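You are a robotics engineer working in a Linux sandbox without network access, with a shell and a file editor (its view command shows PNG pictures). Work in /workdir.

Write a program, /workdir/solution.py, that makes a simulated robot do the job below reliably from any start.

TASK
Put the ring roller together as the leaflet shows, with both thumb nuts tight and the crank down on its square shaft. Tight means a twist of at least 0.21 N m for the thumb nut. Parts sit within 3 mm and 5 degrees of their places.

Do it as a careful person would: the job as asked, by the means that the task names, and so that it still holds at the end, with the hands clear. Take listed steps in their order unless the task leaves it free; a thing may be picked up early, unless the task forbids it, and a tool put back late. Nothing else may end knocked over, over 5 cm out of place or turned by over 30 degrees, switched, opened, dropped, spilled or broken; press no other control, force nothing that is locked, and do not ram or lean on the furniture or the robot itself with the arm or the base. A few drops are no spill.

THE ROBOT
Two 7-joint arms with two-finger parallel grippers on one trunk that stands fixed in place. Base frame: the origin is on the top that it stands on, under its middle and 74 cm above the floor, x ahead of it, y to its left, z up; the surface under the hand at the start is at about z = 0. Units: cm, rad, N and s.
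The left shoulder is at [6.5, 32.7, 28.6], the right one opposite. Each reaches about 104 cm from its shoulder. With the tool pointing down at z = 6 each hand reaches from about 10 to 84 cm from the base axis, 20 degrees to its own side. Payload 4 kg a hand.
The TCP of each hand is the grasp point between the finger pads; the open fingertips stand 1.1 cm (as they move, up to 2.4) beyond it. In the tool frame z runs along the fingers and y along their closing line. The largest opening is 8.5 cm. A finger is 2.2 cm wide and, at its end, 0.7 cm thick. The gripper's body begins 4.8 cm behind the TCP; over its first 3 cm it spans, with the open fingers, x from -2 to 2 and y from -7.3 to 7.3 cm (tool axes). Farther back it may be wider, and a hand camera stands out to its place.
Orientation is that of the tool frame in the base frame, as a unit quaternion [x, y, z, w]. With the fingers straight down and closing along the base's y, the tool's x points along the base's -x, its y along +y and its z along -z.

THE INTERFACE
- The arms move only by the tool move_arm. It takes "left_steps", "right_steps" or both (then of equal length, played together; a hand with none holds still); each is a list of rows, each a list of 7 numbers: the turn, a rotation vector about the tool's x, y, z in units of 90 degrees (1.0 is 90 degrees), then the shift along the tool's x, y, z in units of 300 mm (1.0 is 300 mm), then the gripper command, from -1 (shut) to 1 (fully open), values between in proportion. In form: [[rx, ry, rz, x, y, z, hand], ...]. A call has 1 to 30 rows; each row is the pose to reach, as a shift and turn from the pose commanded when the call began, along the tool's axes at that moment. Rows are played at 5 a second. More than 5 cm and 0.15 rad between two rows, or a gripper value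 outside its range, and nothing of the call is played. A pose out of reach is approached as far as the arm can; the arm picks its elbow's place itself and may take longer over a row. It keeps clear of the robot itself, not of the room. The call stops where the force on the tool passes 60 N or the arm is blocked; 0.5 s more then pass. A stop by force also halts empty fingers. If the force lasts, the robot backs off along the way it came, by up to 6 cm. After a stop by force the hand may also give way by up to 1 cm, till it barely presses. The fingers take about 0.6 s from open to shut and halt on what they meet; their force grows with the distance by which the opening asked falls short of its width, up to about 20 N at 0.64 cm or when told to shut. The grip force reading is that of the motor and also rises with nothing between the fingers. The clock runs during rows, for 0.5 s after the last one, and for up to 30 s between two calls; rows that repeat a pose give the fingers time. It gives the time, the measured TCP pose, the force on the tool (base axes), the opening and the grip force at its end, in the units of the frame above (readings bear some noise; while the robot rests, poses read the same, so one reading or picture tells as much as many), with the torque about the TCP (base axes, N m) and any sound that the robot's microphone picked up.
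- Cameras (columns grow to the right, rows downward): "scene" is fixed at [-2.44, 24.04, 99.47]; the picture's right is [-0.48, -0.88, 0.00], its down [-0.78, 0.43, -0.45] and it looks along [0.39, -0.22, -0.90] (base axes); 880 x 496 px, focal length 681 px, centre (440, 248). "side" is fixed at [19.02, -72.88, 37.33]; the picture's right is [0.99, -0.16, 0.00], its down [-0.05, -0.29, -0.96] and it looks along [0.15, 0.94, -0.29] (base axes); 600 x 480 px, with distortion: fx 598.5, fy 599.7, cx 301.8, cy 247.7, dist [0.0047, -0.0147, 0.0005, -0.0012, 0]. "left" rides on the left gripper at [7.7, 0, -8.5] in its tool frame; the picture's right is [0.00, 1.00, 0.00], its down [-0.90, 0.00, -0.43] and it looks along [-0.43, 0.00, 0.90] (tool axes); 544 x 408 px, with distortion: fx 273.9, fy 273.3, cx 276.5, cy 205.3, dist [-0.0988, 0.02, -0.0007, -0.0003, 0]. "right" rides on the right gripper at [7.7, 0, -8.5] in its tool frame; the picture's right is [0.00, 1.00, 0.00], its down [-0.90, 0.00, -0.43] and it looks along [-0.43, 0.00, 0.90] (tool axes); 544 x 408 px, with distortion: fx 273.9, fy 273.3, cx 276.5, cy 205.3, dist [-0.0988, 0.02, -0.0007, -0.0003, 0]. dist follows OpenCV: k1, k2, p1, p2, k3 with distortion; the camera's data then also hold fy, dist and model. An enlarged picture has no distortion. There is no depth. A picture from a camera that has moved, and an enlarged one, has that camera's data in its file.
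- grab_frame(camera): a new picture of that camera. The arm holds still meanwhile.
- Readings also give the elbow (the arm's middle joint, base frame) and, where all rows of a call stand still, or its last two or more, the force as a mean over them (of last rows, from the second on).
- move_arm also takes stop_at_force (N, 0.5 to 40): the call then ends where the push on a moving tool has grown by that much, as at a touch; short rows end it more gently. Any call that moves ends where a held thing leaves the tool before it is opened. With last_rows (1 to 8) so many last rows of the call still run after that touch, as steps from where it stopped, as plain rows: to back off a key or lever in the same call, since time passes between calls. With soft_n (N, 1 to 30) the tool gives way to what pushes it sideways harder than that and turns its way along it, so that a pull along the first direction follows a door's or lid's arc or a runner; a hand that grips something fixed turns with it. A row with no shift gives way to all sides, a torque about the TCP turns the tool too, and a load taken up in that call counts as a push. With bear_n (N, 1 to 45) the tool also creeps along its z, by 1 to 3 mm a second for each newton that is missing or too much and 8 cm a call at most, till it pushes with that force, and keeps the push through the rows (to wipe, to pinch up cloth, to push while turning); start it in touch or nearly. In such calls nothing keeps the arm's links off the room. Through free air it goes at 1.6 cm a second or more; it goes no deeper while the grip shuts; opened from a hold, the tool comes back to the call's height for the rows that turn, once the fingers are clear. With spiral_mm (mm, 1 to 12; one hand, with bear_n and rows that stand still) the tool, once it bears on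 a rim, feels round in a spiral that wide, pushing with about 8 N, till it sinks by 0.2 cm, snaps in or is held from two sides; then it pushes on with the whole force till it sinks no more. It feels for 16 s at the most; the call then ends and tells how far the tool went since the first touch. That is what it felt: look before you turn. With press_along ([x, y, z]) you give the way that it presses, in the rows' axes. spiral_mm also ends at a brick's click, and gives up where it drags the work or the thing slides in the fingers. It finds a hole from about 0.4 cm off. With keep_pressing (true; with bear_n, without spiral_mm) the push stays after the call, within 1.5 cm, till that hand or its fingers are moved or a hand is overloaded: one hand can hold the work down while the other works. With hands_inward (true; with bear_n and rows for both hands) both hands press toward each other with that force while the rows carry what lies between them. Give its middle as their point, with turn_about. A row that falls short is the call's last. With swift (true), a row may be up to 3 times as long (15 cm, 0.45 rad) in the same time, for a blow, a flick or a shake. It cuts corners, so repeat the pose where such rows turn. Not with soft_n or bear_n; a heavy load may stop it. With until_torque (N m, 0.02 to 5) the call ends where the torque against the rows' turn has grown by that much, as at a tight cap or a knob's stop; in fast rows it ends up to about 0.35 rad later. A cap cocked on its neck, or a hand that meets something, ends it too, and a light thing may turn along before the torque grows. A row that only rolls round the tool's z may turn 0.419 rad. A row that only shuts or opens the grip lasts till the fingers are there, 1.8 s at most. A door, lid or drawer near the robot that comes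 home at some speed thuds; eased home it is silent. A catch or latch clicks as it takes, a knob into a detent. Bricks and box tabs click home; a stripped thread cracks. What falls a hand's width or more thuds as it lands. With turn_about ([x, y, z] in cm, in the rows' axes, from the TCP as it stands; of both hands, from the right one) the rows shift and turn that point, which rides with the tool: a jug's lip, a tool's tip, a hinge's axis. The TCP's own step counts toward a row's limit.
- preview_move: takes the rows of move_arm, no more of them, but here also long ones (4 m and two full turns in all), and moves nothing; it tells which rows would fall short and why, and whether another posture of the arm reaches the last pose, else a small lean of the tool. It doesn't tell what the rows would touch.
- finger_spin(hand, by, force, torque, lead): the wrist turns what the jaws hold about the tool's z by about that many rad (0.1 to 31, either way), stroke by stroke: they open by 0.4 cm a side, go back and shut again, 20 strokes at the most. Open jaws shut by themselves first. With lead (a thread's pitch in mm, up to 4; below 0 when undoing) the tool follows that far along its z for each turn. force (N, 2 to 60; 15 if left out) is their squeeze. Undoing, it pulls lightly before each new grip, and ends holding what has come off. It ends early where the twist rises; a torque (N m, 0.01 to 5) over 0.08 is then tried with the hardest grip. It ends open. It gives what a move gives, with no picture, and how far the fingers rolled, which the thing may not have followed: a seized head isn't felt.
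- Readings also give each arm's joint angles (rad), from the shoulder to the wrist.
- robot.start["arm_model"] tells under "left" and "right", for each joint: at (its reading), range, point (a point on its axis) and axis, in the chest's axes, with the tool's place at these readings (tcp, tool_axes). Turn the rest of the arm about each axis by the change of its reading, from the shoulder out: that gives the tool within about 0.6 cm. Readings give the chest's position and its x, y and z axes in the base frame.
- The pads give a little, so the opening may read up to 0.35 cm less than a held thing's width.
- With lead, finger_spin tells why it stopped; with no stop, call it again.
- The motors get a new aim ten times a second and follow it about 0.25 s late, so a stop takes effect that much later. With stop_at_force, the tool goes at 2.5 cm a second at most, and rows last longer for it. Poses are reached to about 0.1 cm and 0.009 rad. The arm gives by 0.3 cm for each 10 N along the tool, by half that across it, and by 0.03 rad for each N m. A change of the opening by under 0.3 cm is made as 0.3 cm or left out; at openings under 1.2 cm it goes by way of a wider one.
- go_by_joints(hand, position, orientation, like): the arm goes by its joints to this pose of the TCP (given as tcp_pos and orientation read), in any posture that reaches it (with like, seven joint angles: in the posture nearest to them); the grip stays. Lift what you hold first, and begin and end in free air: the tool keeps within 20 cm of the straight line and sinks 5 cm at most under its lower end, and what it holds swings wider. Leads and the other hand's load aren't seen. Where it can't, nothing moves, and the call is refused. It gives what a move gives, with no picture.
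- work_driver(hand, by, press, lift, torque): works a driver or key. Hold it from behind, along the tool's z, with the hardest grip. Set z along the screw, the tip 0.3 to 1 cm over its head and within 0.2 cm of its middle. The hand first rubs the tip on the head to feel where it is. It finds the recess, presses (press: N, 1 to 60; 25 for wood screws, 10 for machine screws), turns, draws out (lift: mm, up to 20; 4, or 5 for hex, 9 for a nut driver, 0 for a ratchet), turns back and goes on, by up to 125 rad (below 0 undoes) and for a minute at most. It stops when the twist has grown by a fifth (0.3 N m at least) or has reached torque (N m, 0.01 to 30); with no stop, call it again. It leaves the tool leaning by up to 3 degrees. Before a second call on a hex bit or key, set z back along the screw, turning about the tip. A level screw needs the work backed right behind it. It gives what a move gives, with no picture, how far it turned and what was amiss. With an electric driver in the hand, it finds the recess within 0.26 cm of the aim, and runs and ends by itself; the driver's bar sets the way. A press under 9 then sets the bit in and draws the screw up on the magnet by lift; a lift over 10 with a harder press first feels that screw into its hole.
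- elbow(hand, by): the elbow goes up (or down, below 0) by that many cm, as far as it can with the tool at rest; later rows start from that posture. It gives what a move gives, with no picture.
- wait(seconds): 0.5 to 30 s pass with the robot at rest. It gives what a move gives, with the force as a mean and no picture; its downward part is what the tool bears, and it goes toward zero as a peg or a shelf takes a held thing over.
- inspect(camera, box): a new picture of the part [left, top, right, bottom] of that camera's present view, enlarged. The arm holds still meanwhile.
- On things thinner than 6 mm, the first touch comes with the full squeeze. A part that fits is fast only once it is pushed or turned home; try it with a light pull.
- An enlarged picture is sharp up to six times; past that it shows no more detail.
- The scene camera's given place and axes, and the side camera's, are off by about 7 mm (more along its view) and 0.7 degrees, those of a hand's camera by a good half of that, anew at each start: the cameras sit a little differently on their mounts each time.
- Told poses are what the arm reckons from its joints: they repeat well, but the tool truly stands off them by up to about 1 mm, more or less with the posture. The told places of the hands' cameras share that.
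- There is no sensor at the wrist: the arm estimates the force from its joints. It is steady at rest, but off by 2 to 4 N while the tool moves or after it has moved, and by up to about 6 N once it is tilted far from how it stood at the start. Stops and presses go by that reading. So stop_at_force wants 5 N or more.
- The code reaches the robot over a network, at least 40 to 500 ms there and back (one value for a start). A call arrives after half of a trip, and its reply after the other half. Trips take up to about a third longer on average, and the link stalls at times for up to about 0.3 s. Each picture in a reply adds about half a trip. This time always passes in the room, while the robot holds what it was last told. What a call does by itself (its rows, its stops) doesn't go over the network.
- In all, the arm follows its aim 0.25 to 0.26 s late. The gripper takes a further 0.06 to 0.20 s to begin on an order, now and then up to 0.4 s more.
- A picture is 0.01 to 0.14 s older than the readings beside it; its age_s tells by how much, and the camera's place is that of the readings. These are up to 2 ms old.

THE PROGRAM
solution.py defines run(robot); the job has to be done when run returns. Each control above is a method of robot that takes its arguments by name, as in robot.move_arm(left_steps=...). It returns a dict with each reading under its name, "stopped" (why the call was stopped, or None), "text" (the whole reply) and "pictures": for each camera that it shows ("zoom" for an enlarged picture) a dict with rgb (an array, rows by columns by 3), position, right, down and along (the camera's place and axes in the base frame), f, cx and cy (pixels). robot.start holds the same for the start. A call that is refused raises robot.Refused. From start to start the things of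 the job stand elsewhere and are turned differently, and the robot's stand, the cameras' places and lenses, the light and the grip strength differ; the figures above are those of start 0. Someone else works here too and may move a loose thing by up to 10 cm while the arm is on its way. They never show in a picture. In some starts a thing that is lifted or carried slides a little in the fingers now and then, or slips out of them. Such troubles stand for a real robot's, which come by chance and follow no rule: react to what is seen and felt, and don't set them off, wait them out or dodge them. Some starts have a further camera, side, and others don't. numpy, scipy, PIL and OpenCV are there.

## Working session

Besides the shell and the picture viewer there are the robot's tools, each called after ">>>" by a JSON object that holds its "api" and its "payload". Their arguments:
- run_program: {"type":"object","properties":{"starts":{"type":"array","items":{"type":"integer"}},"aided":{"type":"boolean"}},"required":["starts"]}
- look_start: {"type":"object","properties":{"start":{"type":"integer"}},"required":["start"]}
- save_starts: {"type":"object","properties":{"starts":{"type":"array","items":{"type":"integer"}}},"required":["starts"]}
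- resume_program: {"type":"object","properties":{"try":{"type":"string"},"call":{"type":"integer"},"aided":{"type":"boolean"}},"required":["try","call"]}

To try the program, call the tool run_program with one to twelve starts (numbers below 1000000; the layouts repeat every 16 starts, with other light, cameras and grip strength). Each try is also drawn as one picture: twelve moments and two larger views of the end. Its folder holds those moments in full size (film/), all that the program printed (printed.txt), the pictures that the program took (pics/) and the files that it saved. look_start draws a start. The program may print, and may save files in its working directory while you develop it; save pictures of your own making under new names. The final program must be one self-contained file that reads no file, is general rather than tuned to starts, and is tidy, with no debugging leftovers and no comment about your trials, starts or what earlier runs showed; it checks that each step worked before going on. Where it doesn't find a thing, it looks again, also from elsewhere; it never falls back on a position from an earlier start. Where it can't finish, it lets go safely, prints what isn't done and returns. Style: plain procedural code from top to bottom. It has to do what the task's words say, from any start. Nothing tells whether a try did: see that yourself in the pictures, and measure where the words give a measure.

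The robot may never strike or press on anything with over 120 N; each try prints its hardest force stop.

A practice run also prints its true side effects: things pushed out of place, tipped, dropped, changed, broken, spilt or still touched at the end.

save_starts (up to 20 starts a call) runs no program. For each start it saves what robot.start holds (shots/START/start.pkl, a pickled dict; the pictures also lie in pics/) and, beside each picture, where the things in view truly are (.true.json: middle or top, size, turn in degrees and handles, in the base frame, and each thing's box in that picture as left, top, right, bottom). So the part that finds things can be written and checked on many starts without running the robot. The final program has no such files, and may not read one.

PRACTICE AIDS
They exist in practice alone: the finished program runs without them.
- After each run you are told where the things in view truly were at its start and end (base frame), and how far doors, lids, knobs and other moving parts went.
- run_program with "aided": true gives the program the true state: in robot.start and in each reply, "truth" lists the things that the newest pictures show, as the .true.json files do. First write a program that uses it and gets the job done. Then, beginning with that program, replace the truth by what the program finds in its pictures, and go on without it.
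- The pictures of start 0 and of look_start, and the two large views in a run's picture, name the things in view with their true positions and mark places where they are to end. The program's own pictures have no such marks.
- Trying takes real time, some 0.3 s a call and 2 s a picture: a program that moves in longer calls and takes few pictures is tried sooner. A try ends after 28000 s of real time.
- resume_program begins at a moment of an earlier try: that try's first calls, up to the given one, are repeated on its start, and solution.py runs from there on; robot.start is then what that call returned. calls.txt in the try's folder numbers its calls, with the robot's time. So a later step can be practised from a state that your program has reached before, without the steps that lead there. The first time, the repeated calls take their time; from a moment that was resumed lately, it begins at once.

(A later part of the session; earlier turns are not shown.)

>>> {"api": "run_program", "payload": {"starts": [400,401,402,405,406,407,408,411,412,413,414,415]}}

```text
start 400: the program ran to its end; ended at 664 s after 322 calls; force stops 0; side effects: none; picture: runs/033_start400/film.png
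truly, at the start (base frame, cm): bronze bush middle [38.4, 34.3, 1.8], turned 13.0 degrees; grooved roller middle [18.1, 6.7, 1.5], turned 41.0 degrees; bronze bush middle [38.5, 23.0, 1.8], turned 132.0 degrees; grooved roller middle [26.6, 23.5, 1.5], turned 37.0 degrees; knurled drive roller middle [17.9, -2.4, 2.5], turned 85.0 degrees; bridge plate middle [14.1, -14.9, 0.5], turned 9.0 degrees; crank middle [41.8, -17.6, 5.1], turned -112.0 degrees; thumb nut middle [35.0, 43.5, 0.8], turned -82.0 degrees; thumb nut middle [18.0, 15.1, 0.8], turned 177.0 degrees; rolled steel ring middle [63.9, 52.9, 2.4], turned -79.0 degrees; rolled steel ring middle [64.0, 53.0, 0.8], turned -90.0 degrees; leaflet middle [60.5, 13.5, 13.3], turned -82.0 degrees; crank rest middle [40.2, -14.0, 1.8], turned -58.0 degrees
truly, at the end (base frame, cm): bronze bush middle [28.2, 10.6, 3.8], turned -51.0 degrees; grooved roller middle [28.3, 10.6, 3.8], turned 42.0 degrees; bronze bush middle [28.2, 1.5, 3.8], turned -24.0 degrees; grooved roller middle [28.2, 1.5, 3.8], turned -41.0 degrees; knurled drive roller middle [34.6, 6.0, 5.0], turned -179.0 degrees; bridge plate middle [31.6, 6.1, 6.0], turned -90.0 degrees; crank middle [34.7, 1.0, 10.3], turned -89.0 degrees; thumb nut middle [28.2, 10.5, 7.2], turned -18.0 degrees; thumb nut middle [28.2, 1.5, 7.2], turned -132.0 degrees
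step 0 bush call 25 clock 51.4
step 1 bush call 40 clock 81.0
step 2 roller call 110 clock 203.1
step 3 roller call 125 clock 222.4
step 4 drive call 140 clock 242.8
step 5 bridge call 169 clock 312.6
step 6 nut call 184 clock 336.2
step 7 nut call 239 clock 463.8
step 8 crank call 296 clock 624.8
The ring roller is put together.
clock 664.1 real 1850

start 401: the program ran to its end; ended at 678 s after 317 calls; force stops 0; side effects: none; picture: runs/033_start401/film.png
truly, at the start (base frame, cm): bronze bush middle [12.6, 25.6, 1.8], turned -37.0 degrees; grooved roller middle [44.8, -0.7, 1.5], turned -71.0 degrees; bronze bush middle [39.5, 17.1, 1.8], turned -179.0 degrees; grooved roller middle [16.7, 9.9, 1.5], turned -127.0 degrees; knurled drive roller middle [16.2, -7.5, 4.5], turned -45.0 degrees; bridge plate middle [18.8, -24.8, 0.5], turned -66.0 degrees; crank middle [38.2, -18.7, 3.0], turned 153.0 degrees; thumb nut middle [45.8, 20.8, 0.8], turned -92.0 degrees; thumb nut middle [34.3, 14.6, 0.8], turned 94.0 degrees; rolled steel ring middle [63.9, 42.9, 2.4], turned -79.0 degrees; rolled steel ring middle [64.0, 43.0, 0.8], turned -90.0 degrees; leaflet middle [62.8, -3.3, 13.3], turned -90.0 degrees; crank rest middle [35.7, -26.2, 1.8], turned -96.0 degrees
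truly, at the end (base frame, cm): grooved roller middle [28.2, -8.5, 3.8], turned -71.0 degrees; bronze bush middle [28.2, -8.5, 3.7], turned -134.0 degrees; grooved roller middle [28.2, 0.4, 3.8], turned -162.0 degrees; knurled drive roller middle [34.6, -4.1, 5.0], turned 1.0 degrees; bridge plate middle [31.5, -4.1, 6.0], turned -90.0 degrees; crank middle [34.7, -9.2, 10.2], turned -89.0 degrees; thumb nut middle [28.2, 0.5, 7.2], turned -27.0 degrees; thumb nut middle [28.2, -8.5, 7.2], turned 161.0 degrees; roller rest middle [27.5, -39.0, 1.1], turned -90.0 degrees
step 0 bush call 29 clock 65.3
step 1 bush call 45 clock 98.5
step 2 roller call 60 clock 120.8
step 3 roller call 92 clock 171.1
step 4 drive call 107 clock 193.7
step 5 bridge call 124 clock 225.5
step 6 nut call 139 clock 250.3
step 7 nut call 194 clock 386.8
step 8 crank call 249 clock 513.4
The ring roller is put together.
clock 677.5 real 1774

start 402: the program ran to its end; ended at 554 s after 254 calls; force stops 0; side effects: none; picture: runs/033_start402/film.png
truly, at the start (base frame, cm): bronze bush middle [21.7, 37.2, 1.8], turned 38.0 degrees; grooved roller middle [6.2, 9.1, 1.5], turned -87.0 degrees; bronze bush middle [26.5, 31.7, 1.8], turned 1.0 degrees; grooved roller middle [45.2, 27.5, 1.5], turned 103.0 degrees; knurled drive roller middle [19.8, -35.9, 4.5], turned -39.0 degrees; bridge plate middle [29.2, -22.8, 0.5], turned -107.0 degrees; crank middle [39.4, -39.4, 2.9], turned 171.0 degrees; thumb nut middle [42.7, 12.5, 0.8], turned 67.0 degrees; thumb nut middle [35.1, 12.5, 0.8], turned 136.0 degrees; crank rest middle [40.5, -27.5, 1.8], turned -90.0 degrees; leaflet middle [62.3, -1.9, 13.3], turned -85.0 degrees; roller rest middle [27.5,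 -39.0, 1.1], turned -90.0 degrees
truly, at the end (base frame, cm): bronze bush middle [28.2, -8.4, 3.8], turned 73.0 degrees; grooved roller middle [28.2, 0.5, 3.8], turned -118.0 degrees; bronze bush middle [28.2, 0.5, 3.8], turned 14.0 degrees; grooved roller middle [28.2, -8.5, 3.8], turned 90.0 degrees; knurled drive roller middle [34.6, -4.0, 5.0], turned 0.0 degrees; bridge plate middle [31.5, -4.0, 6.0], turned -90.0 degrees; crank middle [34.6, -9.1, 10.3], turned -90.0 degrees; thumb nut middle [28.2, -8.5, 7.2], turned 142.0 degrees; thumb nut middle [28.2, 0.5, 7.2], turned 157.0 degrees; roller rest middle [27.5, -39.0, 1.1], turned -90.0 degrees
step 0 bush call 28 clock 61.0
step 1 bush call 44 clock 93.4
step 2 roller call 59 clock 113.8
step 3 roller call 74 clock 134.7
step 4 drive call 91 clock 168.8
step 5 bridge call 106 clock 189.2
step 6 nut call 121 clock 208.9
step 7 nut call 176 clock 329.9
step 8 crank call 233 clock 506.5
The ring roller is put together.
clock 553.5 real 1643

start 405: the program ran to its end; ended at 714 s after 382 calls; force stops 0; side effects: none; picture: runs/033_start405/film.png
truly, at the start (base frame, cm): bronze bush middle [20.7, 9.5, 1.8], turned -74.0 degrees; grooved roller middle [11.5, 44.9, 1.5], turned -75.0 degrees; bronze bush middle [14.7, 20.4, 1.8], turned -138.0 degrees; grooved roller middle [30.1, 33.7, 1.5], turned 14.0 degrees; knurled drive roller middle [40.9, -20.1, 4.5], turned 169.0 degrees; bridge plate middle [17.8, -5.1, 0.5], turned 8.0 degrees; crank middle [35.9, 22.9, 3.8], turned 147.0 degrees; thumb nut middle [27.9, 51.3, 0.8], turned -173.0 degrees; thumb nut middle [26.7, 42.1, 0.8], turned -28.0 degrees; crank rest middle [40.5, -7.5, 1.8], turned -90.0 degrees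; leaflet middle [60.7, 6.0, 13.3], turned -84.0 degrees; rolled steel ring middle [63.9, 62.9, 2.4], turned -79.0 degrees; rolled steel ring middle [64.0, 63.0, 0.8], turned -90.0 degrees; roller rest middle [27.5, -19.0, 1.1], turned -90.0 degrees
truly, at the end (base frame, cm): bronze bush middle [28.2, 11.5, 3.8], turned -76.0 degrees; grooved roller middle [28.2, 11.4, 3.8], turned -46.0 degrees; bronze bush middle [28.2, 20.5, 3.8], turned -156.0 degrees; grooved roller middle [28.2, 20.4, 3.8], turned 56.0 degrees; knurled drive roller middle [34.6, 16.0, 5.0], turned 179.0 degrees; bridge plate middle [31.5, 16.0, 6.0], turned -90.0 degrees; crank middle [34.5, 10.9, 10.3], turned -91.0 degrees; thumb nut middle [28.2, 11.5, 7.2], turned 178.0 degrees; thumb nut middle [28.2, 20.5, 7.2], turned -10.0 degrees
step 0 bush call 42 clock 81.1
step 1 bush call 127 clock 188.7
step 2 roller call 142 clock 207.4
step 3 roller call 157 clock 229.3
step 4 drive call 210 clock 347.6
step 5 bridge call 225 clock 369.9
step 6 nut call 240 clock 391.7
step 7 nut call 306 clock 535.0
step 8 crank call 362 clock 668.1
The ring roller is put together.
clock 714.4 real 1945

start 406: the program ran to its end; ended at 673 s after 291 calls; force stops 0; side effects: none; picture: runs/033_start406/film.png
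truly, at the start (base frame, cm): bronze bush middle [43.6, 0.6, 1.8], turned 133.0 degrees; grooved roller middle [5.5, 21.5, 1.5], turned -38.0 degrees; bronze bush middle [17.8, 15.0, 1.8], turned 77.0 degrees; grooved roller middle [26.2, 27.9, 1.5], turned -32.0 degrees; knurled drive roller middle [18.0, -29.3, 4.5], turned -58.0 degrees; bridge plate middle [14.6, -13.6, 0.5], turned 128.0 degrees; crank middle [41.4, -11.3, 1.3], turned 153.0 degrees; thumb nut middle [32.7, 35.7, 0.8], turned -78.0 degrees; thumb nut middle [23.8, 36.4, 0.8], turned -135.0 degrees; crank rest middle [37.1, -21.1, 1.8], turned -100.0 degrees; leaflet middle [60.9, 2.4, 13.3], turned -88.0 degrees; roller rest middle [27.5, -29.0, 1.1], turned -90.0 degrees; grease tin middle [67.0, -36.0, 4.3], turned -102.0 degrees
truly, at the end (base frame, cm): bronze bush middle [28.2, 10.5, 3.8], turned 162.0 degrees; grooved roller middle [28.2, 10.5, 3.8], turned -38.0 degrees; bronze bush middle [28.2, 1.5, 3.8], turned 60.0 degrees; grooved roller middle [28.2, 1.5, 3.8], turned -3.0 degrees; knurled drive roller middle [34.6, 6.0, 5.0], turned -90.0 degrees; bridge plate middle [31.5, 6.1, 6.0], turned -90.0 degrees; crank middle [34.6, 1.0, 10.3], turned -90.0 degrees; thumb nut middle [28.2, 10.5, 7.2], turned -65.0 degrees; thumb nut middle [28.2, 1.5, 7.2], turned -49.0 degrees
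step 0 bush call 25 clock 61.2
step 1 bush call 40 clock 92.5
step 2 roller call 55 clock 115.1
step 3 roller call 70 clock 141.7
step 4 drive call 85 clock 165.7
step 5 bridge call 103 clock 205.3
step 6 nut call 118 clock 231.9
step 7 nut call 173 clock 367.5
step 8 crank call 242 clock 542.0
The ring roller is put together.
clock 672.6 real 1736

start 407: the program ran to its end; ended at 799 s after 276 calls; force stops 0; side effects: none; picture: runs/033_start407/film.png
truly, at the start (base frame, cm): bronze bush middle [14.3, -19.3, 1.8], turned 149.0 degrees; grooved roller middle [18.9, -0.5, 1.5], turned -84.0 degrees; bronze bush middle [29.9, 36.0, 1.8], turned -167.0 degrees; grooved roller middle [40.6, 28.7, 1.5], turned 138.0 degrees; knurled drive roller middle [27.5, -41.8, 2.5], turned -82.0 degrees; bridge plate middle [27.6, -23.0, 0.5], turned 137.0 degrees; crank middle [25.9, -30.6, 2.9], turned -165.0 degrees; thumb nut middle [17.1, 8.4, 0.8], turned 20.0 degrees; thumb nut middle [23.2, 11.1, 0.8], turned -58.0 degrees; leaflet middle [58.5, -1.7, 13.3], turned -78.0 degrees; crank rest middle [40.5, -27.5, 1.8], turned -90.0 degrees; roller rest middle [17.0, -41.5, 1.1], turned -82.0 degrees
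truly, at the end (base frame, cm): bronze bush middle [28.3, 0.5, 3.8], turned 179.0 degrees; grooved roller middle [28.3, 0.6, 3.8], turned -88.0 degrees; bronze bush middle [28.2, -8.5, 3.8], turned 94.0 degrees; grooved roller middle [28.2, -8.5, 3.8], turned 65.0 degrees; knurled drive roller middle [34.6, -4.0, 5.0], turned 90.0 degrees; bridge plate middle [31.5, -4.0, 6.0], turned -90.0 degrees; crank middle [34.7, -9.1, 10.3], turned -90.0 degrees; thumb nut middle [28.2, -8.5, 7.2], turned 86.0 degrees; thumb nut middle [28.2, 0.5, 7.2], turned 12.0 degrees; roller rest middle [17.0, -41.5, 1.1], turned -82.0 degrees
step 0 bush call 27 clock 69.8
step 1 bush call 59 clock 125.2
step 2 roller call 78 clock 177.4
step 3 roller call 93 clock 198.8
step 4 drive call 108 clock 220.2
step 5 bridge call 125 clock 259.4
step 6 nut call 143 clock 296.3
step 7 nut call 199 clock 480.1
step 8 crank call 256 clock 759.0
The ring roller is put together.
clock 799.2 real 2553

start 408: the program ran to its end; ended at 787 s after 321 calls; force stops 0; side effects: none; picture: runs/033_start408/film.png
truly, at the start (base frame, cm): bronze bush middle [34.1, 28.8, 1.8], turned 80.0 degrees; grooved roller middle [17.8, 12.7, 1.5], turned 74.0 degrees; bronze bush middle [31.2, 39.0, 1.8], turned -43.0 degrees; grooved roller middle [48.3, 46.6, 1.5], turned -175.0 degrees; knurled drive roller middle [47.2, -33.6, 4.5], turned -25.0 degrees; bridge plate middle [28.5, -14.4, 0.5], turned -105.0 degrees; crank middle [38.7, -6.3, 2.9], turned -133.0 degrees; thumb nut middle [40.3, 19.4, 0.8], turned -25.0 degrees; thumb nut middle [17.0, 36.3, 0.8], turned -106.0 degrees; leaflet middle [60.2, 1.0, 13.3], turned -99.0 degrees; crank rest middle [40.5, -17.5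, 1.8], turned -90.0 degrees; rolled steel ring middle [63.9, 52.9, 2.4], turned -79.0 degrees; rolled steel ring middle [64.0, 53.0, 0.8], turned -90.0 degrees; roller rest middle [27.5, -29.0, 1.1], turned -90.0 degrees
truly, at the end (base frame, cm): bronze bush middle [28.2, 1.5, 3.8], turned 8.0 degrees; grooved roller middle [28.3, 1.5, 3.8], turned 61.0 degrees; bronze bush middle [28.2, 10.5, 3.8], turned -102.0 degrees; grooved roller middle [28.3, 10.5, 3.8], turned 138.0 degrees; knurled drive roller middle [34.6, 6.0, 5.0], turned 1.0 degrees; bridge plate middle [31.6, 6.0, 6.0], turned -90.0 degrees; crank middle [34.6, 0.9, 10.3], turned -89.0 degrees; thumb nut middle [28.2, 1.5, 7.2], turned 85.0 degrees; thumb nut middle [28.2, 10.5, 7.2], turned -11.0 degrees
step 0 bush call 92 clock 252.1
step 1 bush call 108 clock 281.9
step 2 roller call 125 clock 317.9
step 3 roller call 141 clock 349.3
step 4 drive call 158 clock 382.4
step 5 bridge call 173 clock 409.0
step 6 nut call 189 clock 441.8
step 7 nut call 246 clock 589.2
step 8 crank call 301 clock 742.1
The ring roller is put together.
clock 786.8 real 2018

start 411: the program ran to its end; ended at 870 s after 329 calls; force stops 0; side effects: none; picture: runs/033_start411/film.png
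truly, at the start (base frame, cm): bronze bush middle [11.6, 26.4, 1.8], turned 102.0 degrees; grooved roller middle [9.4, 48.1, 1.5], turned 73.0 degrees; bronze bush middle [44.9, 20.2, 1.8], turned -54.0 degrees; grooved roller middle [32.2, 50.9, 1.5], turned 17.0 degrees; knurled drive roller middle [31.1, 7.0, 4.5], turned 17.0 degrees; bridge plate middle [16.0, 5.3, 0.5], turned 67.0 degrees; crank middle [44.5, 3.2, 3.6], turned 59.0 degrees; thumb nut middle [23.7, 63.4, 0.8], turned -105.0 degrees; thumb nut middle [46.1, 25.8, 0.8], turned -101.0 degrees; crank rest middle [42.5, 0.6, 1.8], turned -85.0 degrees; roller rest middle [27.5, -9.0, 1.1], turned -90.0 degrees; leaflet middle [64.4, 28.5, 13.3], turned -87.0 degrees
truly, at the end (base frame, cm): bronze bush middle [28.2, 21.5, 3.7], turned 74.0 degrees; grooved roller middle [28.1, 30.6, 3.8], turned 78.0 degrees; bronze bush middle [28.2, 30.5, 3.8], turned -17.0 degrees; grooved roller middle [28.2, 21.5, 3.8], turned -42.0 degrees; knurled drive roller middle [34.6, 26.0, 5.0], turned -1.0 degrees; bridge plate middle [31.6, 26.0, 6.0], turned -90.0 degrees; crank middle [34.5, 20.9, 10.3], turned -91.0 degrees; thumb nut middle [28.2, 21.5, 7.2], turned -142.0 degrees; thumb nut middle [28.2, 30.5, 7.2], turned -5.0 degrees
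step 0 bush call 57 clock 168.2
step 1 bush call 73 clock 210.7
step 2 roller call 99 clock 268.8
step 3 roller call 128 clock 328.8
step 4 drive call 145 clock 365.3
step 5 bridge call 161 clock 395.9
step 6 nut call 177 clock 426.7
step 7 nut call 232 clock 615.7
step 8 crank call 310 clock 830.3
The ring roller is put together.
clock 870.3 real 2516

start 412: the program ran to its end; ended at 557 s after 277 calls; force stops 0; side effects: none; picture: runs/033_start412/film.png
truly, at the start (base frame, cm): bronze bush middle [39.4, 16.4, 1.8], turned 14.0 degrees; grooved roller middle [25.6, 21.1, 1.5], turned -100.0 degrees; bronze bush middle [22.1, 29.0, 1.8], turned 159.0 degrees; grooved roller middle [11.0, 4.6, 1.5], turned 118.0 degrees; knurled drive roller middle [35.7, -36.8, 4.5], turned -32.0 degrees; bridge plate middle [20.0, -18.3, 0.5], turned -132.0 degrees; crank middle [16.6, -20.2, 2.9], turned -61.0 degrees; thumb nut middle [9.6, 12.5, 0.8], turned -109.0 degrees; thumb nut middle [3.9, 22.9, 0.8], turned 92.0 degrees; leaflet middle [55.4, 5.5, 13.3], turned -95.0 degrees; crank rest middle [35.5, -22.5, 1.8], turned -90.0 degrees; roller rest middle [22.5, -34.0, 1.1], turned -90.0 degrees; grease tin middle [62.0, -41.0, 4.3], turned -102.0 degrees
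truly, at the end (base frame, cm): bronze bush middle [23.2, 5.5, 3.8], turned 45.0 degrees; grooved roller middle [23.2, -3.5, 3.8], turned -71.0 degrees; bronze bush middle [23.2, -3.5, 3.7], turned -170.0 degrees; grooved roller middle [23.2, 5.4, 3.8], turned 89.0 degrees; knurled drive roller middle [29.6, 1.0, 5.0], turned 1.0 degrees; bridge plate middle [26.6, 1.0, 6.0], turned -90.0 degrees; crank middle [29.7, -4.0, 10.3], turned -89.0 degrees; thumb nut middle [23.2, 5.5, 7.2], turned -45.0 degrees; thumb nut middle [23.2, -3.5, 7.2], turned 60.0 degrees; roller rest middle [22.5, -34.0, 1.1], turned -90.0 degrees
step 0 bush call 27 clock 63.4
step 1 bush call 42 clock 91.3
step 2 roller call 57 clock 112.4
step 3 roller call 72 clock 132.3
step 4 drive call 87 clock 152.1
step 5 bridge call 102 clock 172.1
step 6 nut call 134 clock 247.2
step 7 nut call 191 clock 375.8
step 8 crank call 258 clock 525.1
The ring roller is put together.
clock 557.2 real 1573

start 413: the program ran to its end; ended at 676 s after 289 calls; force stops 0; side effects: none; picture: runs/033_start413/film.png
truly, at the start (base frame, cm): bronze bush middle [19.6, -20.9, 1.8], turned 16.0 degrees; grooved roller middle [39.6, 41.0, 1.5], turned -113.0 degrees; bronze bush middle [27.3, 16.0, 1.8], turned 84.0 degrees; grooved roller middle [19.0, 20.5, 1.5], turned 23.0 degrees; knurled drive roller middle [24.1, -27.5, 4.5], turned -71.0 degrees; bridge plate middle [15.2, -6.3, 0.5], turned -131.0 degrees; crank middle [41.5, -14.7, 1.3], turned 64.0 degrees; thumb nut middle [33.3, 31.4, 0.8], turned 63.0 degrees; thumb nut middle [35.2, 23.4, 0.8], turned 25.0 degrees; crank rest middle [40.5, -27.5, 1.8], turned -90.0 degrees; leaflet middle [57.6, -8.3, 13.3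], turned -94.0 degrees; roller rest middle [27.5, -39.0, 1.1], turned -90.0 degrees; grease tin middle [67.0, -46.0, 4.3], turned -102.0 degrees
truly, at the end (base frame, cm): bronze bush middle [28.2, -8.5, 3.8], turned 48.0 degrees; grooved roller middle [28.3, -8.5, 3.8], turned 143.0 degrees; bronze bush middle [28.2, 0.5, 3.8], turned 70.0 degrees; grooved roller middle [28.2, 0.5, 3.8], turned 10.0 degrees; knurled drive roller middle [34.6, -4.0, 5.0], turned 1.0 degrees; bridge plate middle [31.6, -4.0, 6.0], turned -90.0 degrees; crank middle [34.7, -9.1, 10.3], turned -89.0 degrees; thumb nut middle [28.2, -8.5, 7.2], turned -178.0 degrees; thumb nut middle [28.2, 0.5, 7.2], turned 124.0 degrees; roller rest middle [27.5, -39.0, 1.1], turned -90.0 degrees
step 0 bush call 32 clock 73.8
step 1 bush call 48 clock 115.8
step 2 roller call 65 clock 149.0
step 3 roller call 82 clock 181.7
step 4 drive call 98 clock 211.3
step 5 bridge call 113 clock 234.9
step 6 nut call 128 clock 260.2
step 7 nut call 185 clock 402.3
step 8 crank call 240 clock 537.3
The ring roller is put together.
clock 675.5 real 1759

start 414: the program ran to its end; ended at 759 s after 294 calls; force stops 0; side effects: none; picture: runs/033_start414/film.png
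truly, at the start (base frame, cm): bronze bush middle [37.8, -52.6, 1.8], turned 75.0 degrees; grooved roller middle [22.9, -45.1, 1.5], turned 81.0 degrees; bronze bush middle [19.2, -9.0, 1.8], turned -14.0 degrees; grooved roller middle [25.4, -59.1, 1.5], turned -52.0 degrees; knurled drive roller middle [6.9, -21.6, 4.5], turned 15.0 degrees; bridge plate middle [36.1, -16.3, 0.5], turned 162.0 degrees; crank middle [49.5, -26.1, 2.9], turned -35.0 degrees; thumb nut middle [12.8, -55.7, 0.8], turned -72.0 degrees; thumb nut middle [34.1, -37.2, 0.8], turned -66.0 degrees
truly, at the end (base frame, cm): bronze bush middle [21.8, -21.5, 3.8], turned 123.0 degrees; grooved roller middle [21.7, -21.6, 3.8], turned 63.0 degrees; bronze bush middle [21.7, -30.5, 3.8], turned -14.0 degrees; grooved roller middle [21.8, -30.5, 3.8], turned -110.0 degrees; knurled drive roller middle [15.3, -26.0, 5.0], turned 1.0 degrees; bridge plate middle [18.4, -26.0, 6.0], turned 90.0 degrees; crank middle [15.2, -21.0, 10.5], turned 91.0 degrees; thumb nut middle [21.8, -30.5, 7.2], turned 90.0 degrees; thumb nut middle [21.8, -21.5, 7.2], turned 22.0 degrees
step 0 bush call 28 clock 60.5
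step 1 bush call 44 clock 91.5
step 2 roller call 61 clock 120.1
step 3 roller call 78 clock 151.1
step 4 drive call 104 clock 184.5
step 5 bridge call 120 clock 208.3
step 6 nut call 135 clock 229.5
step 7 nut call 205 clock 437.1
step 8 crank call 273 clock 711.3
The ring roller is put together.
clock 759.2 real 2366

start 415: the program ran to its end; ended at 638 s after 288 calls; force stops 0; side effects: none; picture: runs/033_start415/film.png
truly, at the start (base frame, cm): bronze bush middle [36.1, 30.6, 1.8], turned 102.0 degrees; grooved roller middle [55.1, 43.8, 1.5], turned 4.0 degrees; bronze bush middle [22.2, 28.8, 1.8], turned 29.0 degrees; grooved roller middle [43.0, 38.4, 1.5], turned 148.0 degrees; knurled drive roller middle [30.7, -30.5, 2.5], turned 14.0 degrees; bridge plate middle [17.1, -4.0, 0.5], turned 114.0 degrees; crank middle [22.4, -1.0, 3.5], turned -12.0 degrees; thumb nut middle [26.0, 50.4, 0.8], turned 82.0 degrees; thumb nut middle [46.2, 12.3, 0.8], turned 60.0 degrees; crank rest middle [40.5, -7.5, 1.8], turned -90.0 degrees; leaflet middle [61.3, 16.2, 13.3], turned -86.0 degrees; roller rest middle [27.5, -21.2, 1.1], turned -76.0 degrees
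truly, at the end (base frame, cm): bronze bush middle [28.2, 20.5, 3.8], turned 118.0 degrees; grooved roller middle [28.2, 11.6, 3.8], turned -88.0 degrees; bronze bush middle [28.2, 11.5, 3.8], turned 0.0 degrees; grooved roller middle [28.2, 20.5, 3.8], turned 103.0 degrees; knurled drive roller middle [34.5, 15.9, 5.0], turned -180.0 degrees; bridge plate middle [31.5, 16.0, 6.0], turned -90.0 degrees; crank middle [34.5, 10.8, 10.3], turned -90.0 degrees; thumb nut middle [28.2, 20.5, 7.2], turned 146.0 degrees; thumb nut middle [28.2, 11.5, 7.2], turned 139.0 degrees
step 0 bush call 39 clock 90.1
step 1 bush call 54 clock 118.0
step 2 roller call 69 clock 139.7
step 3 roller call 86 clock 172.9
step 4 drive call 101 clock 200.5
step 5 bridge call 119 clock 241.9
step 6 nut call 149 clock 313.0
step 7 nut call 204 clock 446.8
step 8 crank call 259 clock 578.5
The ring roller is put together.
clock 637.6 real 1736
```

```bash
cd /workdir; grep "<confirm>" runs/033_start401/log.txt | head -2 | cut -c1-120; for r in runs/033_*; do echo "$r: slips $(grep -c 'left the tool' $r/log.txt); spins $(grep -h finger_spin $r/log.txt | grep 'rose to the torque' | sed -E "s/.*'torque': ([0-9.]+).*/\1/" | tr '\n' ' ') $(grep -ci 'crack\|REFUSED' $r/log.txt)"; done; W=175 dev/odd 033_start400 033_start405 | grep -v "finger_spin\|go_by\|best_plan.*None" | cut -c1-175
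```

```text
[  98.5]   <confirm> cpu 0.2 (True, 'bush[28.17  0.59  3.75] t0 h-5 q0.87 s0.91')
[ 120.8]   <confirm> cpu 0.2 (True, 'bush[28.15 -8.41  3.75] t0 h45 q0.89 s0.90')
runs/033_start400: slips 2; spins 0.42 0.42  0
runs/033_start401: slips 2; spins 0.42 0.42  0
runs/033_start402: slips 0; spins 0.42 0.42  0
runs/033_start405: slips 0; spins 0.42 0.42  0
runs/033_start406: slips 0; spins 0.42 0.42  0
runs/033_start407: slips 1; spins 0.42 0.34  0
runs/033_start408: slips 0; spins 0.42 0.42  0
runs/033_start411: slips 1; spins 0.42 0.42  0
runs/033_start412: slips 0; spins 0.42 0.42  0
runs/033_start413: slips 0; spins 0.42 0.42  0
runs/033_start414: slips 0; spins 0.42 0.34  0
runs/033_start415: slips 0; spins 0.42 0.42  0
=========== 033_start400
[  51.4] S0 bush
[  81.0] S1 bush
[  92.6] #45 mv left 7  p [32.8, 10.84, 9.28] F [-1.6, 0.3, 1.1] Mz -0.02 q [ 0.3  0.5 -0.6  2.1  0.5  0.6 -0.6] STOP5 the held thing left the tool; the commanded pose is now 
[  95.5]   <lower_onto_seat> False
[  97.5]   <confirm> (False, 'bush[28.38  1.6   3.75] t0 h-30 q0.86 s1.00')
[ 122.8] #61 mv left 22  p [22.57, 12.4, 11.07] F [-0.9, 0.2, 2.6] Mz -0.02 q [ 0.   0.6 -0.2  2.3 -0.7  0.9 -0.9] STOP6 the held thing left the tool; the commanded pose is no
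[ 126.2]   <lower_onto_seat> False
[ 129.3]   <confirm> (False, 'bush[28.38  1.6   3.75] t0 h60 q0.87 s1.00')
[ 161.3]   <set_aside> True
[ 181.6]   <set_aside> True
[ 203.1] #108 mv right 3  p [25.32, 6.46, 9.26] F [1.3, -1.7, 1.5] Mz -0.07 q [ 1.2  1.  -0.4  1.3  0.7  1.6  0.3]  right hand out of reach, approached as far as the arm can: 
[ 203.1] S2 roller
[ 222.4] S3 roller
[ 242.8] S4 drive
[ 266.4]   <set_aside> True
[ 312.6] S5 bridge
[ 336.2] S6 nut
[ 463.8] S7 nut
[ 487.7] #250 mv right 1 {'saf': 10} p [28.36, 1.42, 10.13] F [1.2, -0.6, -0.1] Mz -0.03 q [ 0.8  0.5 -0.3  1.9  0.2  0.7 -1.7] STOP1 touch
[ 624.8] S8 crank
=========== 033_start405
[  81.1] S0 bush
[  94.2]   <lower_onto_seat> False
[ 111.5]   <lower_onto_seat> False
[ 128.7]   <lower_onto_seat> False
[ 145.9]   <lower_onto_seat> False
[ 163.3]   <lower_onto_seat> False
[ 188.7] S1 bush
[ 207.4] S2 roller
[ 229.3] S3 roller
[ 235.2] #160 mv right 2 {'saf': 12} p [14.02, 42.58, 7.38] F [-0.1, 1.6, -1.4] Mz 0.06 q [ 1.   1.4 -1.2  0.8  0.8  1.1  0.8]  right hand out of reach, approached as far as t
[ 237.1]   <close_on> False
[ 237.1]   <pick> False
[ 297.3] #186 mv right 17  p [21.37, -61.44, 31.99] F [0.1, 0.0, -0.9] Mz -0.08 q [-3.1 -0.3 -1.5  1.7 -0.4  1.4  0.5]  right hand out of reach, approached as far as the arm c
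[ 347.6] S4 drive
[ 369.9] S5 bridge
[ 391.7] S6 nut
[ 409.9]   <set_aside> True
[ 535.0] S7 nut
[ 668.1] S8 crank
```

```bash
cd /workdir && awk '/STEP 0/{exit}{print}' runs/033_start408/log.txt | grep -E "<search>|<survey>|<calibrate>|<find_leaflet>|notice" | grep -v "\[\]$" | cut -c1-230 | head -50
```

```text
[  13.1]   <find_leaflet> cpu 0.7 leaflet[60.4   0.14 13.3 ] t0 h-12 q11.15 s0.00
[  13.1]   <search> cpu 0.2 ['plate[31.09  5.57  3.64] t1 h-1 q0.79 s1.00']
[  59.9]   <calibrate> cpu 3.0 (True, array([31.25,  5.84,  0.  ]), np.float64(0.17798717623037574), {'scene': array([ 0.16, -0.04, -0.98, -0.27,  0.07,  0.07]), 'right': array([ 0.79, -0.44,  0.25, -0.63,  0.38,  0.41]), 'left': 
[  59.9]   <search> cpu 6.6 ['crank[38.76 -6.43  2.93] t14 h-133 q0.70 s1.00']
[  59.9]   <search> cpu 2.0 ['bridge[ 28.64 -14.56   0.5 ] t0 h-15 q0.84 s1.00', 'roller_rest[ 27.66 -29.22   1.1 ] t0 h0 q0.68 s0.85', 'crank_rest[ 40.63 -17.65   1.8 ] t0 h-90 q0.63 s0.51']
[  59.9]   <search> cpu 2.3 ['bush[34.05 28.66  1.75] t0 h-1 q0.80 s1.00', 'nut[40.25 19.27  0.75] t0 h-0 q0.84 s1.00']
[  59.9]   <search> cpu 3.1 ['bush[31.14 38.92  1.75] t0 h-0 q0.83 s1.00']
[  59.9]   <search> cpu 2.3 ['nut[16.94 36.16  0.75] t0 h2 q0.81 s1.00']
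[  59.9]   <search> cpu 1.0 ['roller[17.83 12.49  1.5 ] t0 h-1 q0.76 s1.00']
[  59.9]   <settle> notice crank_rest[ 40.61 -17.66   1.79] t0 h-90 q0.53 s0.99
[ 108.6]   <search> cpu 2.0 ['crank_rest[ 40.48 -17.6    1.79] t0 h-90 q0.53 s1.00']
[ 108.6]   <search> cpu 0.6 ['drive[ 47.32 -33.59   4.44] t0 h64 q0.82 s1.00']
[ 126.2]   <settle> notice roller_rest[ 27.69 -29.19   1.1 ] t0 h0 q0.73 s0.50
[ 126.2]   <settle> notice roller_rest[ 27.69 -29.19   1.1 ] t0 h0 q0.72 s0.50
[ 152.6]   <search> cpu 1.5 ['roller[48.28 46.44  1.5 ] t0 h2 q0.66 s1.00']
[ 181.5]   <search> cpu 7.3 ['roller[17.87 12.31  1.5 ] t0 h-1 q0.60 s1.00']
[ 196.7]   <search> cpu 0.3 ['crank_rest[ 40.53 -17.67   1.78] t0 h-90 q0.51 s1.00']
[ 224.0]   <settle> notice roller_rest[ 27.65 -29.21   1.09] t0 h0 q0.68 s0.82
[ 224.0]   <search> cpu 1.1 ['crank_rest[ 40.65 -17.67   1.79] t0 h-90 q0.54 s1.00', 'roller_rest[ 27.65 -29.21   1.09] t0 h0 q0.68 s0.82']
[ 224.0]   <settle> notice roller_rest[ 27.67 -29.22   1.08] t0 h0 q0.69 s1.00
[ 237.8]   <search> cpu 2.5 ['nut[40.43 19.09  0.75] t0 h2 q0.72 s1.00']
[ 252.1]   <survey> cpu 107.0 ['plate[31.25  5.84  3.73] t0 h0 q0.79 s1.00', 'crank[38.76 -6.43  2.93] t14 h-133 q0.70 s1.00', 'bridge[ 28.64 -14.56   0.5 ] t0 h-15 q0.84 s1.00', 'bush[34.05 28.66  1.75] t0 h-1 q0.80 s1.00', 'bush
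```

```bash
cd /workdir && awk '/STEP 0/,/STEP 1/' runs/033_start405/log.txt | grep -E "<measure_held>|<best_plan>|<lower|<plate_shift>|<offset>|<confirm>" | cut -c1-200 | head -48; awk '/STEP 0/,/<lower_onto_seat>/' runs/033_start405/log.txt | grep "#" | cut -c1-200
```

```text
[  81.1]   <best_plan> cpu 0.3 bush right c2.3 open4.0 w2.0 g[ 0.   -0.    3.21] tilt 0/0 goal[28.21 20.38  2.  ] t0 h-0
[  81.1]   <best_plan> cpu 0.3 bush right c2.3 open4.0 w2.0 g[ 0.   -0.    3.21] tilt 0/0 goal[28.21 20.38  2.  ] t0 h-0
[  86.1]   <best_plan> cpu 0.3 bush right c2.1 open4.0 w2.0 g[ 0.   -0.    3.21] tilt 0/0 goal[28.21 20.38  2.  ] t0 h-15
[  94.2]   <measure_held> True change in tool frame [-0.07 -0.14 -0.11 -0.09  0.12 -0.1 ] [0.7  0.96 0.96]
[  94.2]   <plate_shift> cpu 0.1 [-0.    0.    0.   -0.04  0.03  0.  ]
[  94.2]   <lower_onto_seat> cpu 0.3 False
[  94.2]   <best_plan> cpu 0.0 bush right c2.3 open8.5 w2.0 g[0.09 0.12 3.1 ] tilt 0/0 goal[14. 18.  0.] t0 h0
[  96.8]   <measure_held> True change in tool frame [-0.1  -0.1  -0.02 -0.03  0.   -0.02] [0.95 0.95 0.95]
[ 102.3]   <best_plan> cpu 0.3 bush right c2.1 open4.0 w2.0 g[ 0.   -0.    3.21] tilt 0/0 goal[28.21 20.38  2.  ] t0 h-15
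[ 102.3]   <best_plan> cpu 0.3 bush right c2.1 open4.0 w2.0 g[ 0.   -0.    3.21] tilt 0/0 goal[28.21 20.38  2.  ] t0 h-15
[ 104.4]   <best_plan> cpu 0.3 bush right c2.1 open4.0 w2.0 g[ 0.   -0.    3.21] tilt 0/0 goal[28.21 20.38  2.  ] t0 h-15
[ 111.5]   <measure_held> True change in tool frame [-0.    0.16 -0.02  0.04  0.09 -0.1 ] [0.95 0.95 0.95]
[ 111.5]   <plate_shift> cpu 0.1 [ 0.   -0.   -0.01 -0.03  0.02  0.  ]
[ 111.5]   <lower_onto_seat> cpu 0.3 False
[ 111.5]   <best_plan> cpu 0.0 bush right c2.3 open8.5 w2.0 g[-0.04  0.09  3.11] tilt 0/0 goal[14. 18.  0.] t0 h0
[ 114.2]   <measure_held> True change in tool frame [-0.08 -0.3  -0.01 -0.03  0.02  0.  ] [0.95 0.95 0.95]
[ 119.4]   <best_plan> cpu 0.3 bush right c2.1 open4.0 w2.0 g[ 0.   -0.    3.21] tilt 0/0 goal[28.21 20.38  2.  ] t0 h-15
[ 119.4]   <best_plan> cpu 0.3 bush right c2.1 open4.0 w2.0 g[ 0.   -0.    3.21] tilt 0/0 goal[28.21 20.38  2.  ] t0 h-15
[ 121.6]   <best_plan> cpu 0.3 bush right c2.1 open4.0 w2.0 g[ 0.   -0.    3.21] tilt 0/0 goal[28.21 20.38  2.  ] t0 h-15
[ 128.7]   <measure_held> True change in tool frame [ 0.11 -0.1  -0.01  0.    0.12 -0.01] [0.96 0.96 0.96]
[ 128.7]   <plate_shift> cpu 0.1 [ 0.   -0.   -0.   -0.03  0.02  0.  ]
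[ 128.7]   <lower_onto_seat> cpu 0.3 False
[ 128.7]   <best_plan> cpu 0.0 bush right c2.3 open8.5 w2.0 g[-0.    0.12  3.2 ] tilt 0/0 goal[14. 18.  0.] t0 h0
[ 131.3]   <measure_held> True change in tool frame [-0.05 -0.12 -0.01 -0.04  0.   -0.05] [0.95 0.95 0.95]
[ 136.5]   <best_plan> cpu 0.3 bush right c2.1 open4.0 w2.0 g[ 0.   -0.    3.21] tilt 0/0 goal[28.21 20.38  2.  ] t0 h-15
[ 136.5]   <best_plan> cpu 0.3 bush right c2.1 open4.0 w2.0 g[ 0.   -0.    3.21] tilt 0/0 goal[28.21 20.38  2.  ] t0 h-15
[ 138.5]   <best_plan> cpu 0.3 bush right c2.1 open4.0 w2.0 g[ 0.   -0.    3.21] tilt 0/0 goal[28.21 20.38  2.  ] t0 h-15
[ 145.9]   <measure_held> True change in tool frame [-0.12 -0.04 -0.02 -0.02  0.12  0.  ] [0.95 0.95 0.95]
[ 145.9]   <plate_shift> cpu 0.1 [-0.   -0.    0.   -0.04  0.01  0.01]
[ 145.9]   <lower_onto_seat> cpu 0.3 False
[ 145.9]   <best_plan> cpu 0.0 bush right c2.3 open8.5 w2.0 g[0.02 0.12 3.21] tilt 0/0 goal[14. 18.  0.] t0 h0
[ 148.7]   <measure_held> True change in tool frame [-0.1  -0.03 -0.02 -0.06 -0.02 -0.02] [0.95 0.95 0.95]
[ 154.0]   <best_plan> cpu 0.2 bush right c2.1 open4.0 w2.0 g[ 0.   -0.    3.21] tilt 0/0 goal[28.21 20.38  2.  ] t0 h-0
[ 154.0]   <best_plan> cpu 0.2 bush right c2.1 open4.0 w2.0 g[ 0.   -0.    3.21] tilt 0/0 goal[28.21 20.38  2.  ] t0 h-0
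[ 156.0]   <best_plan> cpu 0.3 bush right c2.1 open4.0 w2.0 g[ 0.   -0.    3.21] tilt 0/0 goal[28.21 20.38  2.  ] t0 h-15
[ 163.3]   <measure_held> True change in tool frame [-0.11  0.08 -0.01  0.04  0.1  -0.11] [0.95 0.95 0.95]
[ 163.3]   <plate_shift> cpu 0.1 [-0.   -0.   -0.   -0.03  0.01  0.01]
[ 163.3]   <lower_onto_seat> cpu 0.4 False
[ 163.3]   <best_plan> cpu 0.0 bush right c2.3 open8.5 w2.0 g[-0.04  0.1   3.1 ] tilt 0/0 goal[14. 18.  0.] t0 h0
[ 166.0]   <measure_held> True change in tool frame [-0.07 -0.26 -0.02 -0.01 -0.01  0.01] [0.95 0.95 0.95]
[ 171.2]   <best_plan> cpu 0.3 bush right c2.1 open4.0 w2.0 g[ 0.   -0.    3.21] tilt 0/0 goal[28.21 20.38  2.  ] t0 h-0
[ 171.2]   <best_plan> cpu 0.3 bush right c2.1 open4.0 w2.0 g[ 0.   -0.    3.21] tilt 0/0 goal[28.21 20.38  2.  ] t0 h-0
[ 173.3]   <best_plan> cpu 0.2 bush right c2.1 open4.0 w2.0 g[ 0.   -0.    3.21] tilt 0/0 goal[28.21 20.38  2.  ] t0 h-15
[ 180.4]   <measure_held> True change in tool frame [-0.    0.14 -0.02  0.1   0.07 -0.06] [0.95 0.95 0.95]
[ 180.4]   <plate_shift> cpu 0.1 [-0.    0.   -0.   -0.05  0.04  0.01]
[ 186.1]   <measure_held> True change in tool frame [-0.12  0.18 -0.01  0.03  0.03  0.01] [0.91 0.91 0.91]
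[ 186.1]   <offset> cpu 0.0 (array([0.04, 0.01, 0.2 ]), array([0.02, 0.03]), 'h 0.0')
[ 186.1]   <lower_onto_seat> cpu 0.4 True
[  86.1] #43 move_arm right 8  p [14.67, 20.39, 10.17] w 4.08 F [0.3, 1.1, -0.8] Mz -0.07 q [ 1.   0.9 -0.7  1.4  0.6  1.1 -1.8]  
[  86.1] #44 inspect {'camera': 'right', 'box': [169, 122, 379, 279]}
[  90.9] #45 move_arm right 2 {'stop_at_force': 12} p [14.77, 20.38, 3.17] w 4.04 F [0.8, 0.6, -0.1] Mz -0.08 q [ 1.1  1.  -0.6  1.5  0.6  0.9 -1.9]  
[  92.2] #46 move_arm right 1  p [14.76, 20.36, 3.14] w 1.96 F [0.7, 0.5, -0.1] Mz -0.11 q [ 1.1  1.  -0.6  1.5  0.6  0.9 -1.9]  
[  94.2] #47 move_arm right 6  p [28.23, 20.38, 12.67] w 1.96 F [0.5, 0.5, 0.6] Mz -0.08 q [ 0.9  0.9 -0.6  1.2  0.5  1.2 -1.8]  
[  94.2] #48 inspect {'camera': 'right', 'box': [182, 200, 366, 338]}
[  94.2] #49 inspect {'camera': 'right', 'box': [0, 0, 544, 408]}
```

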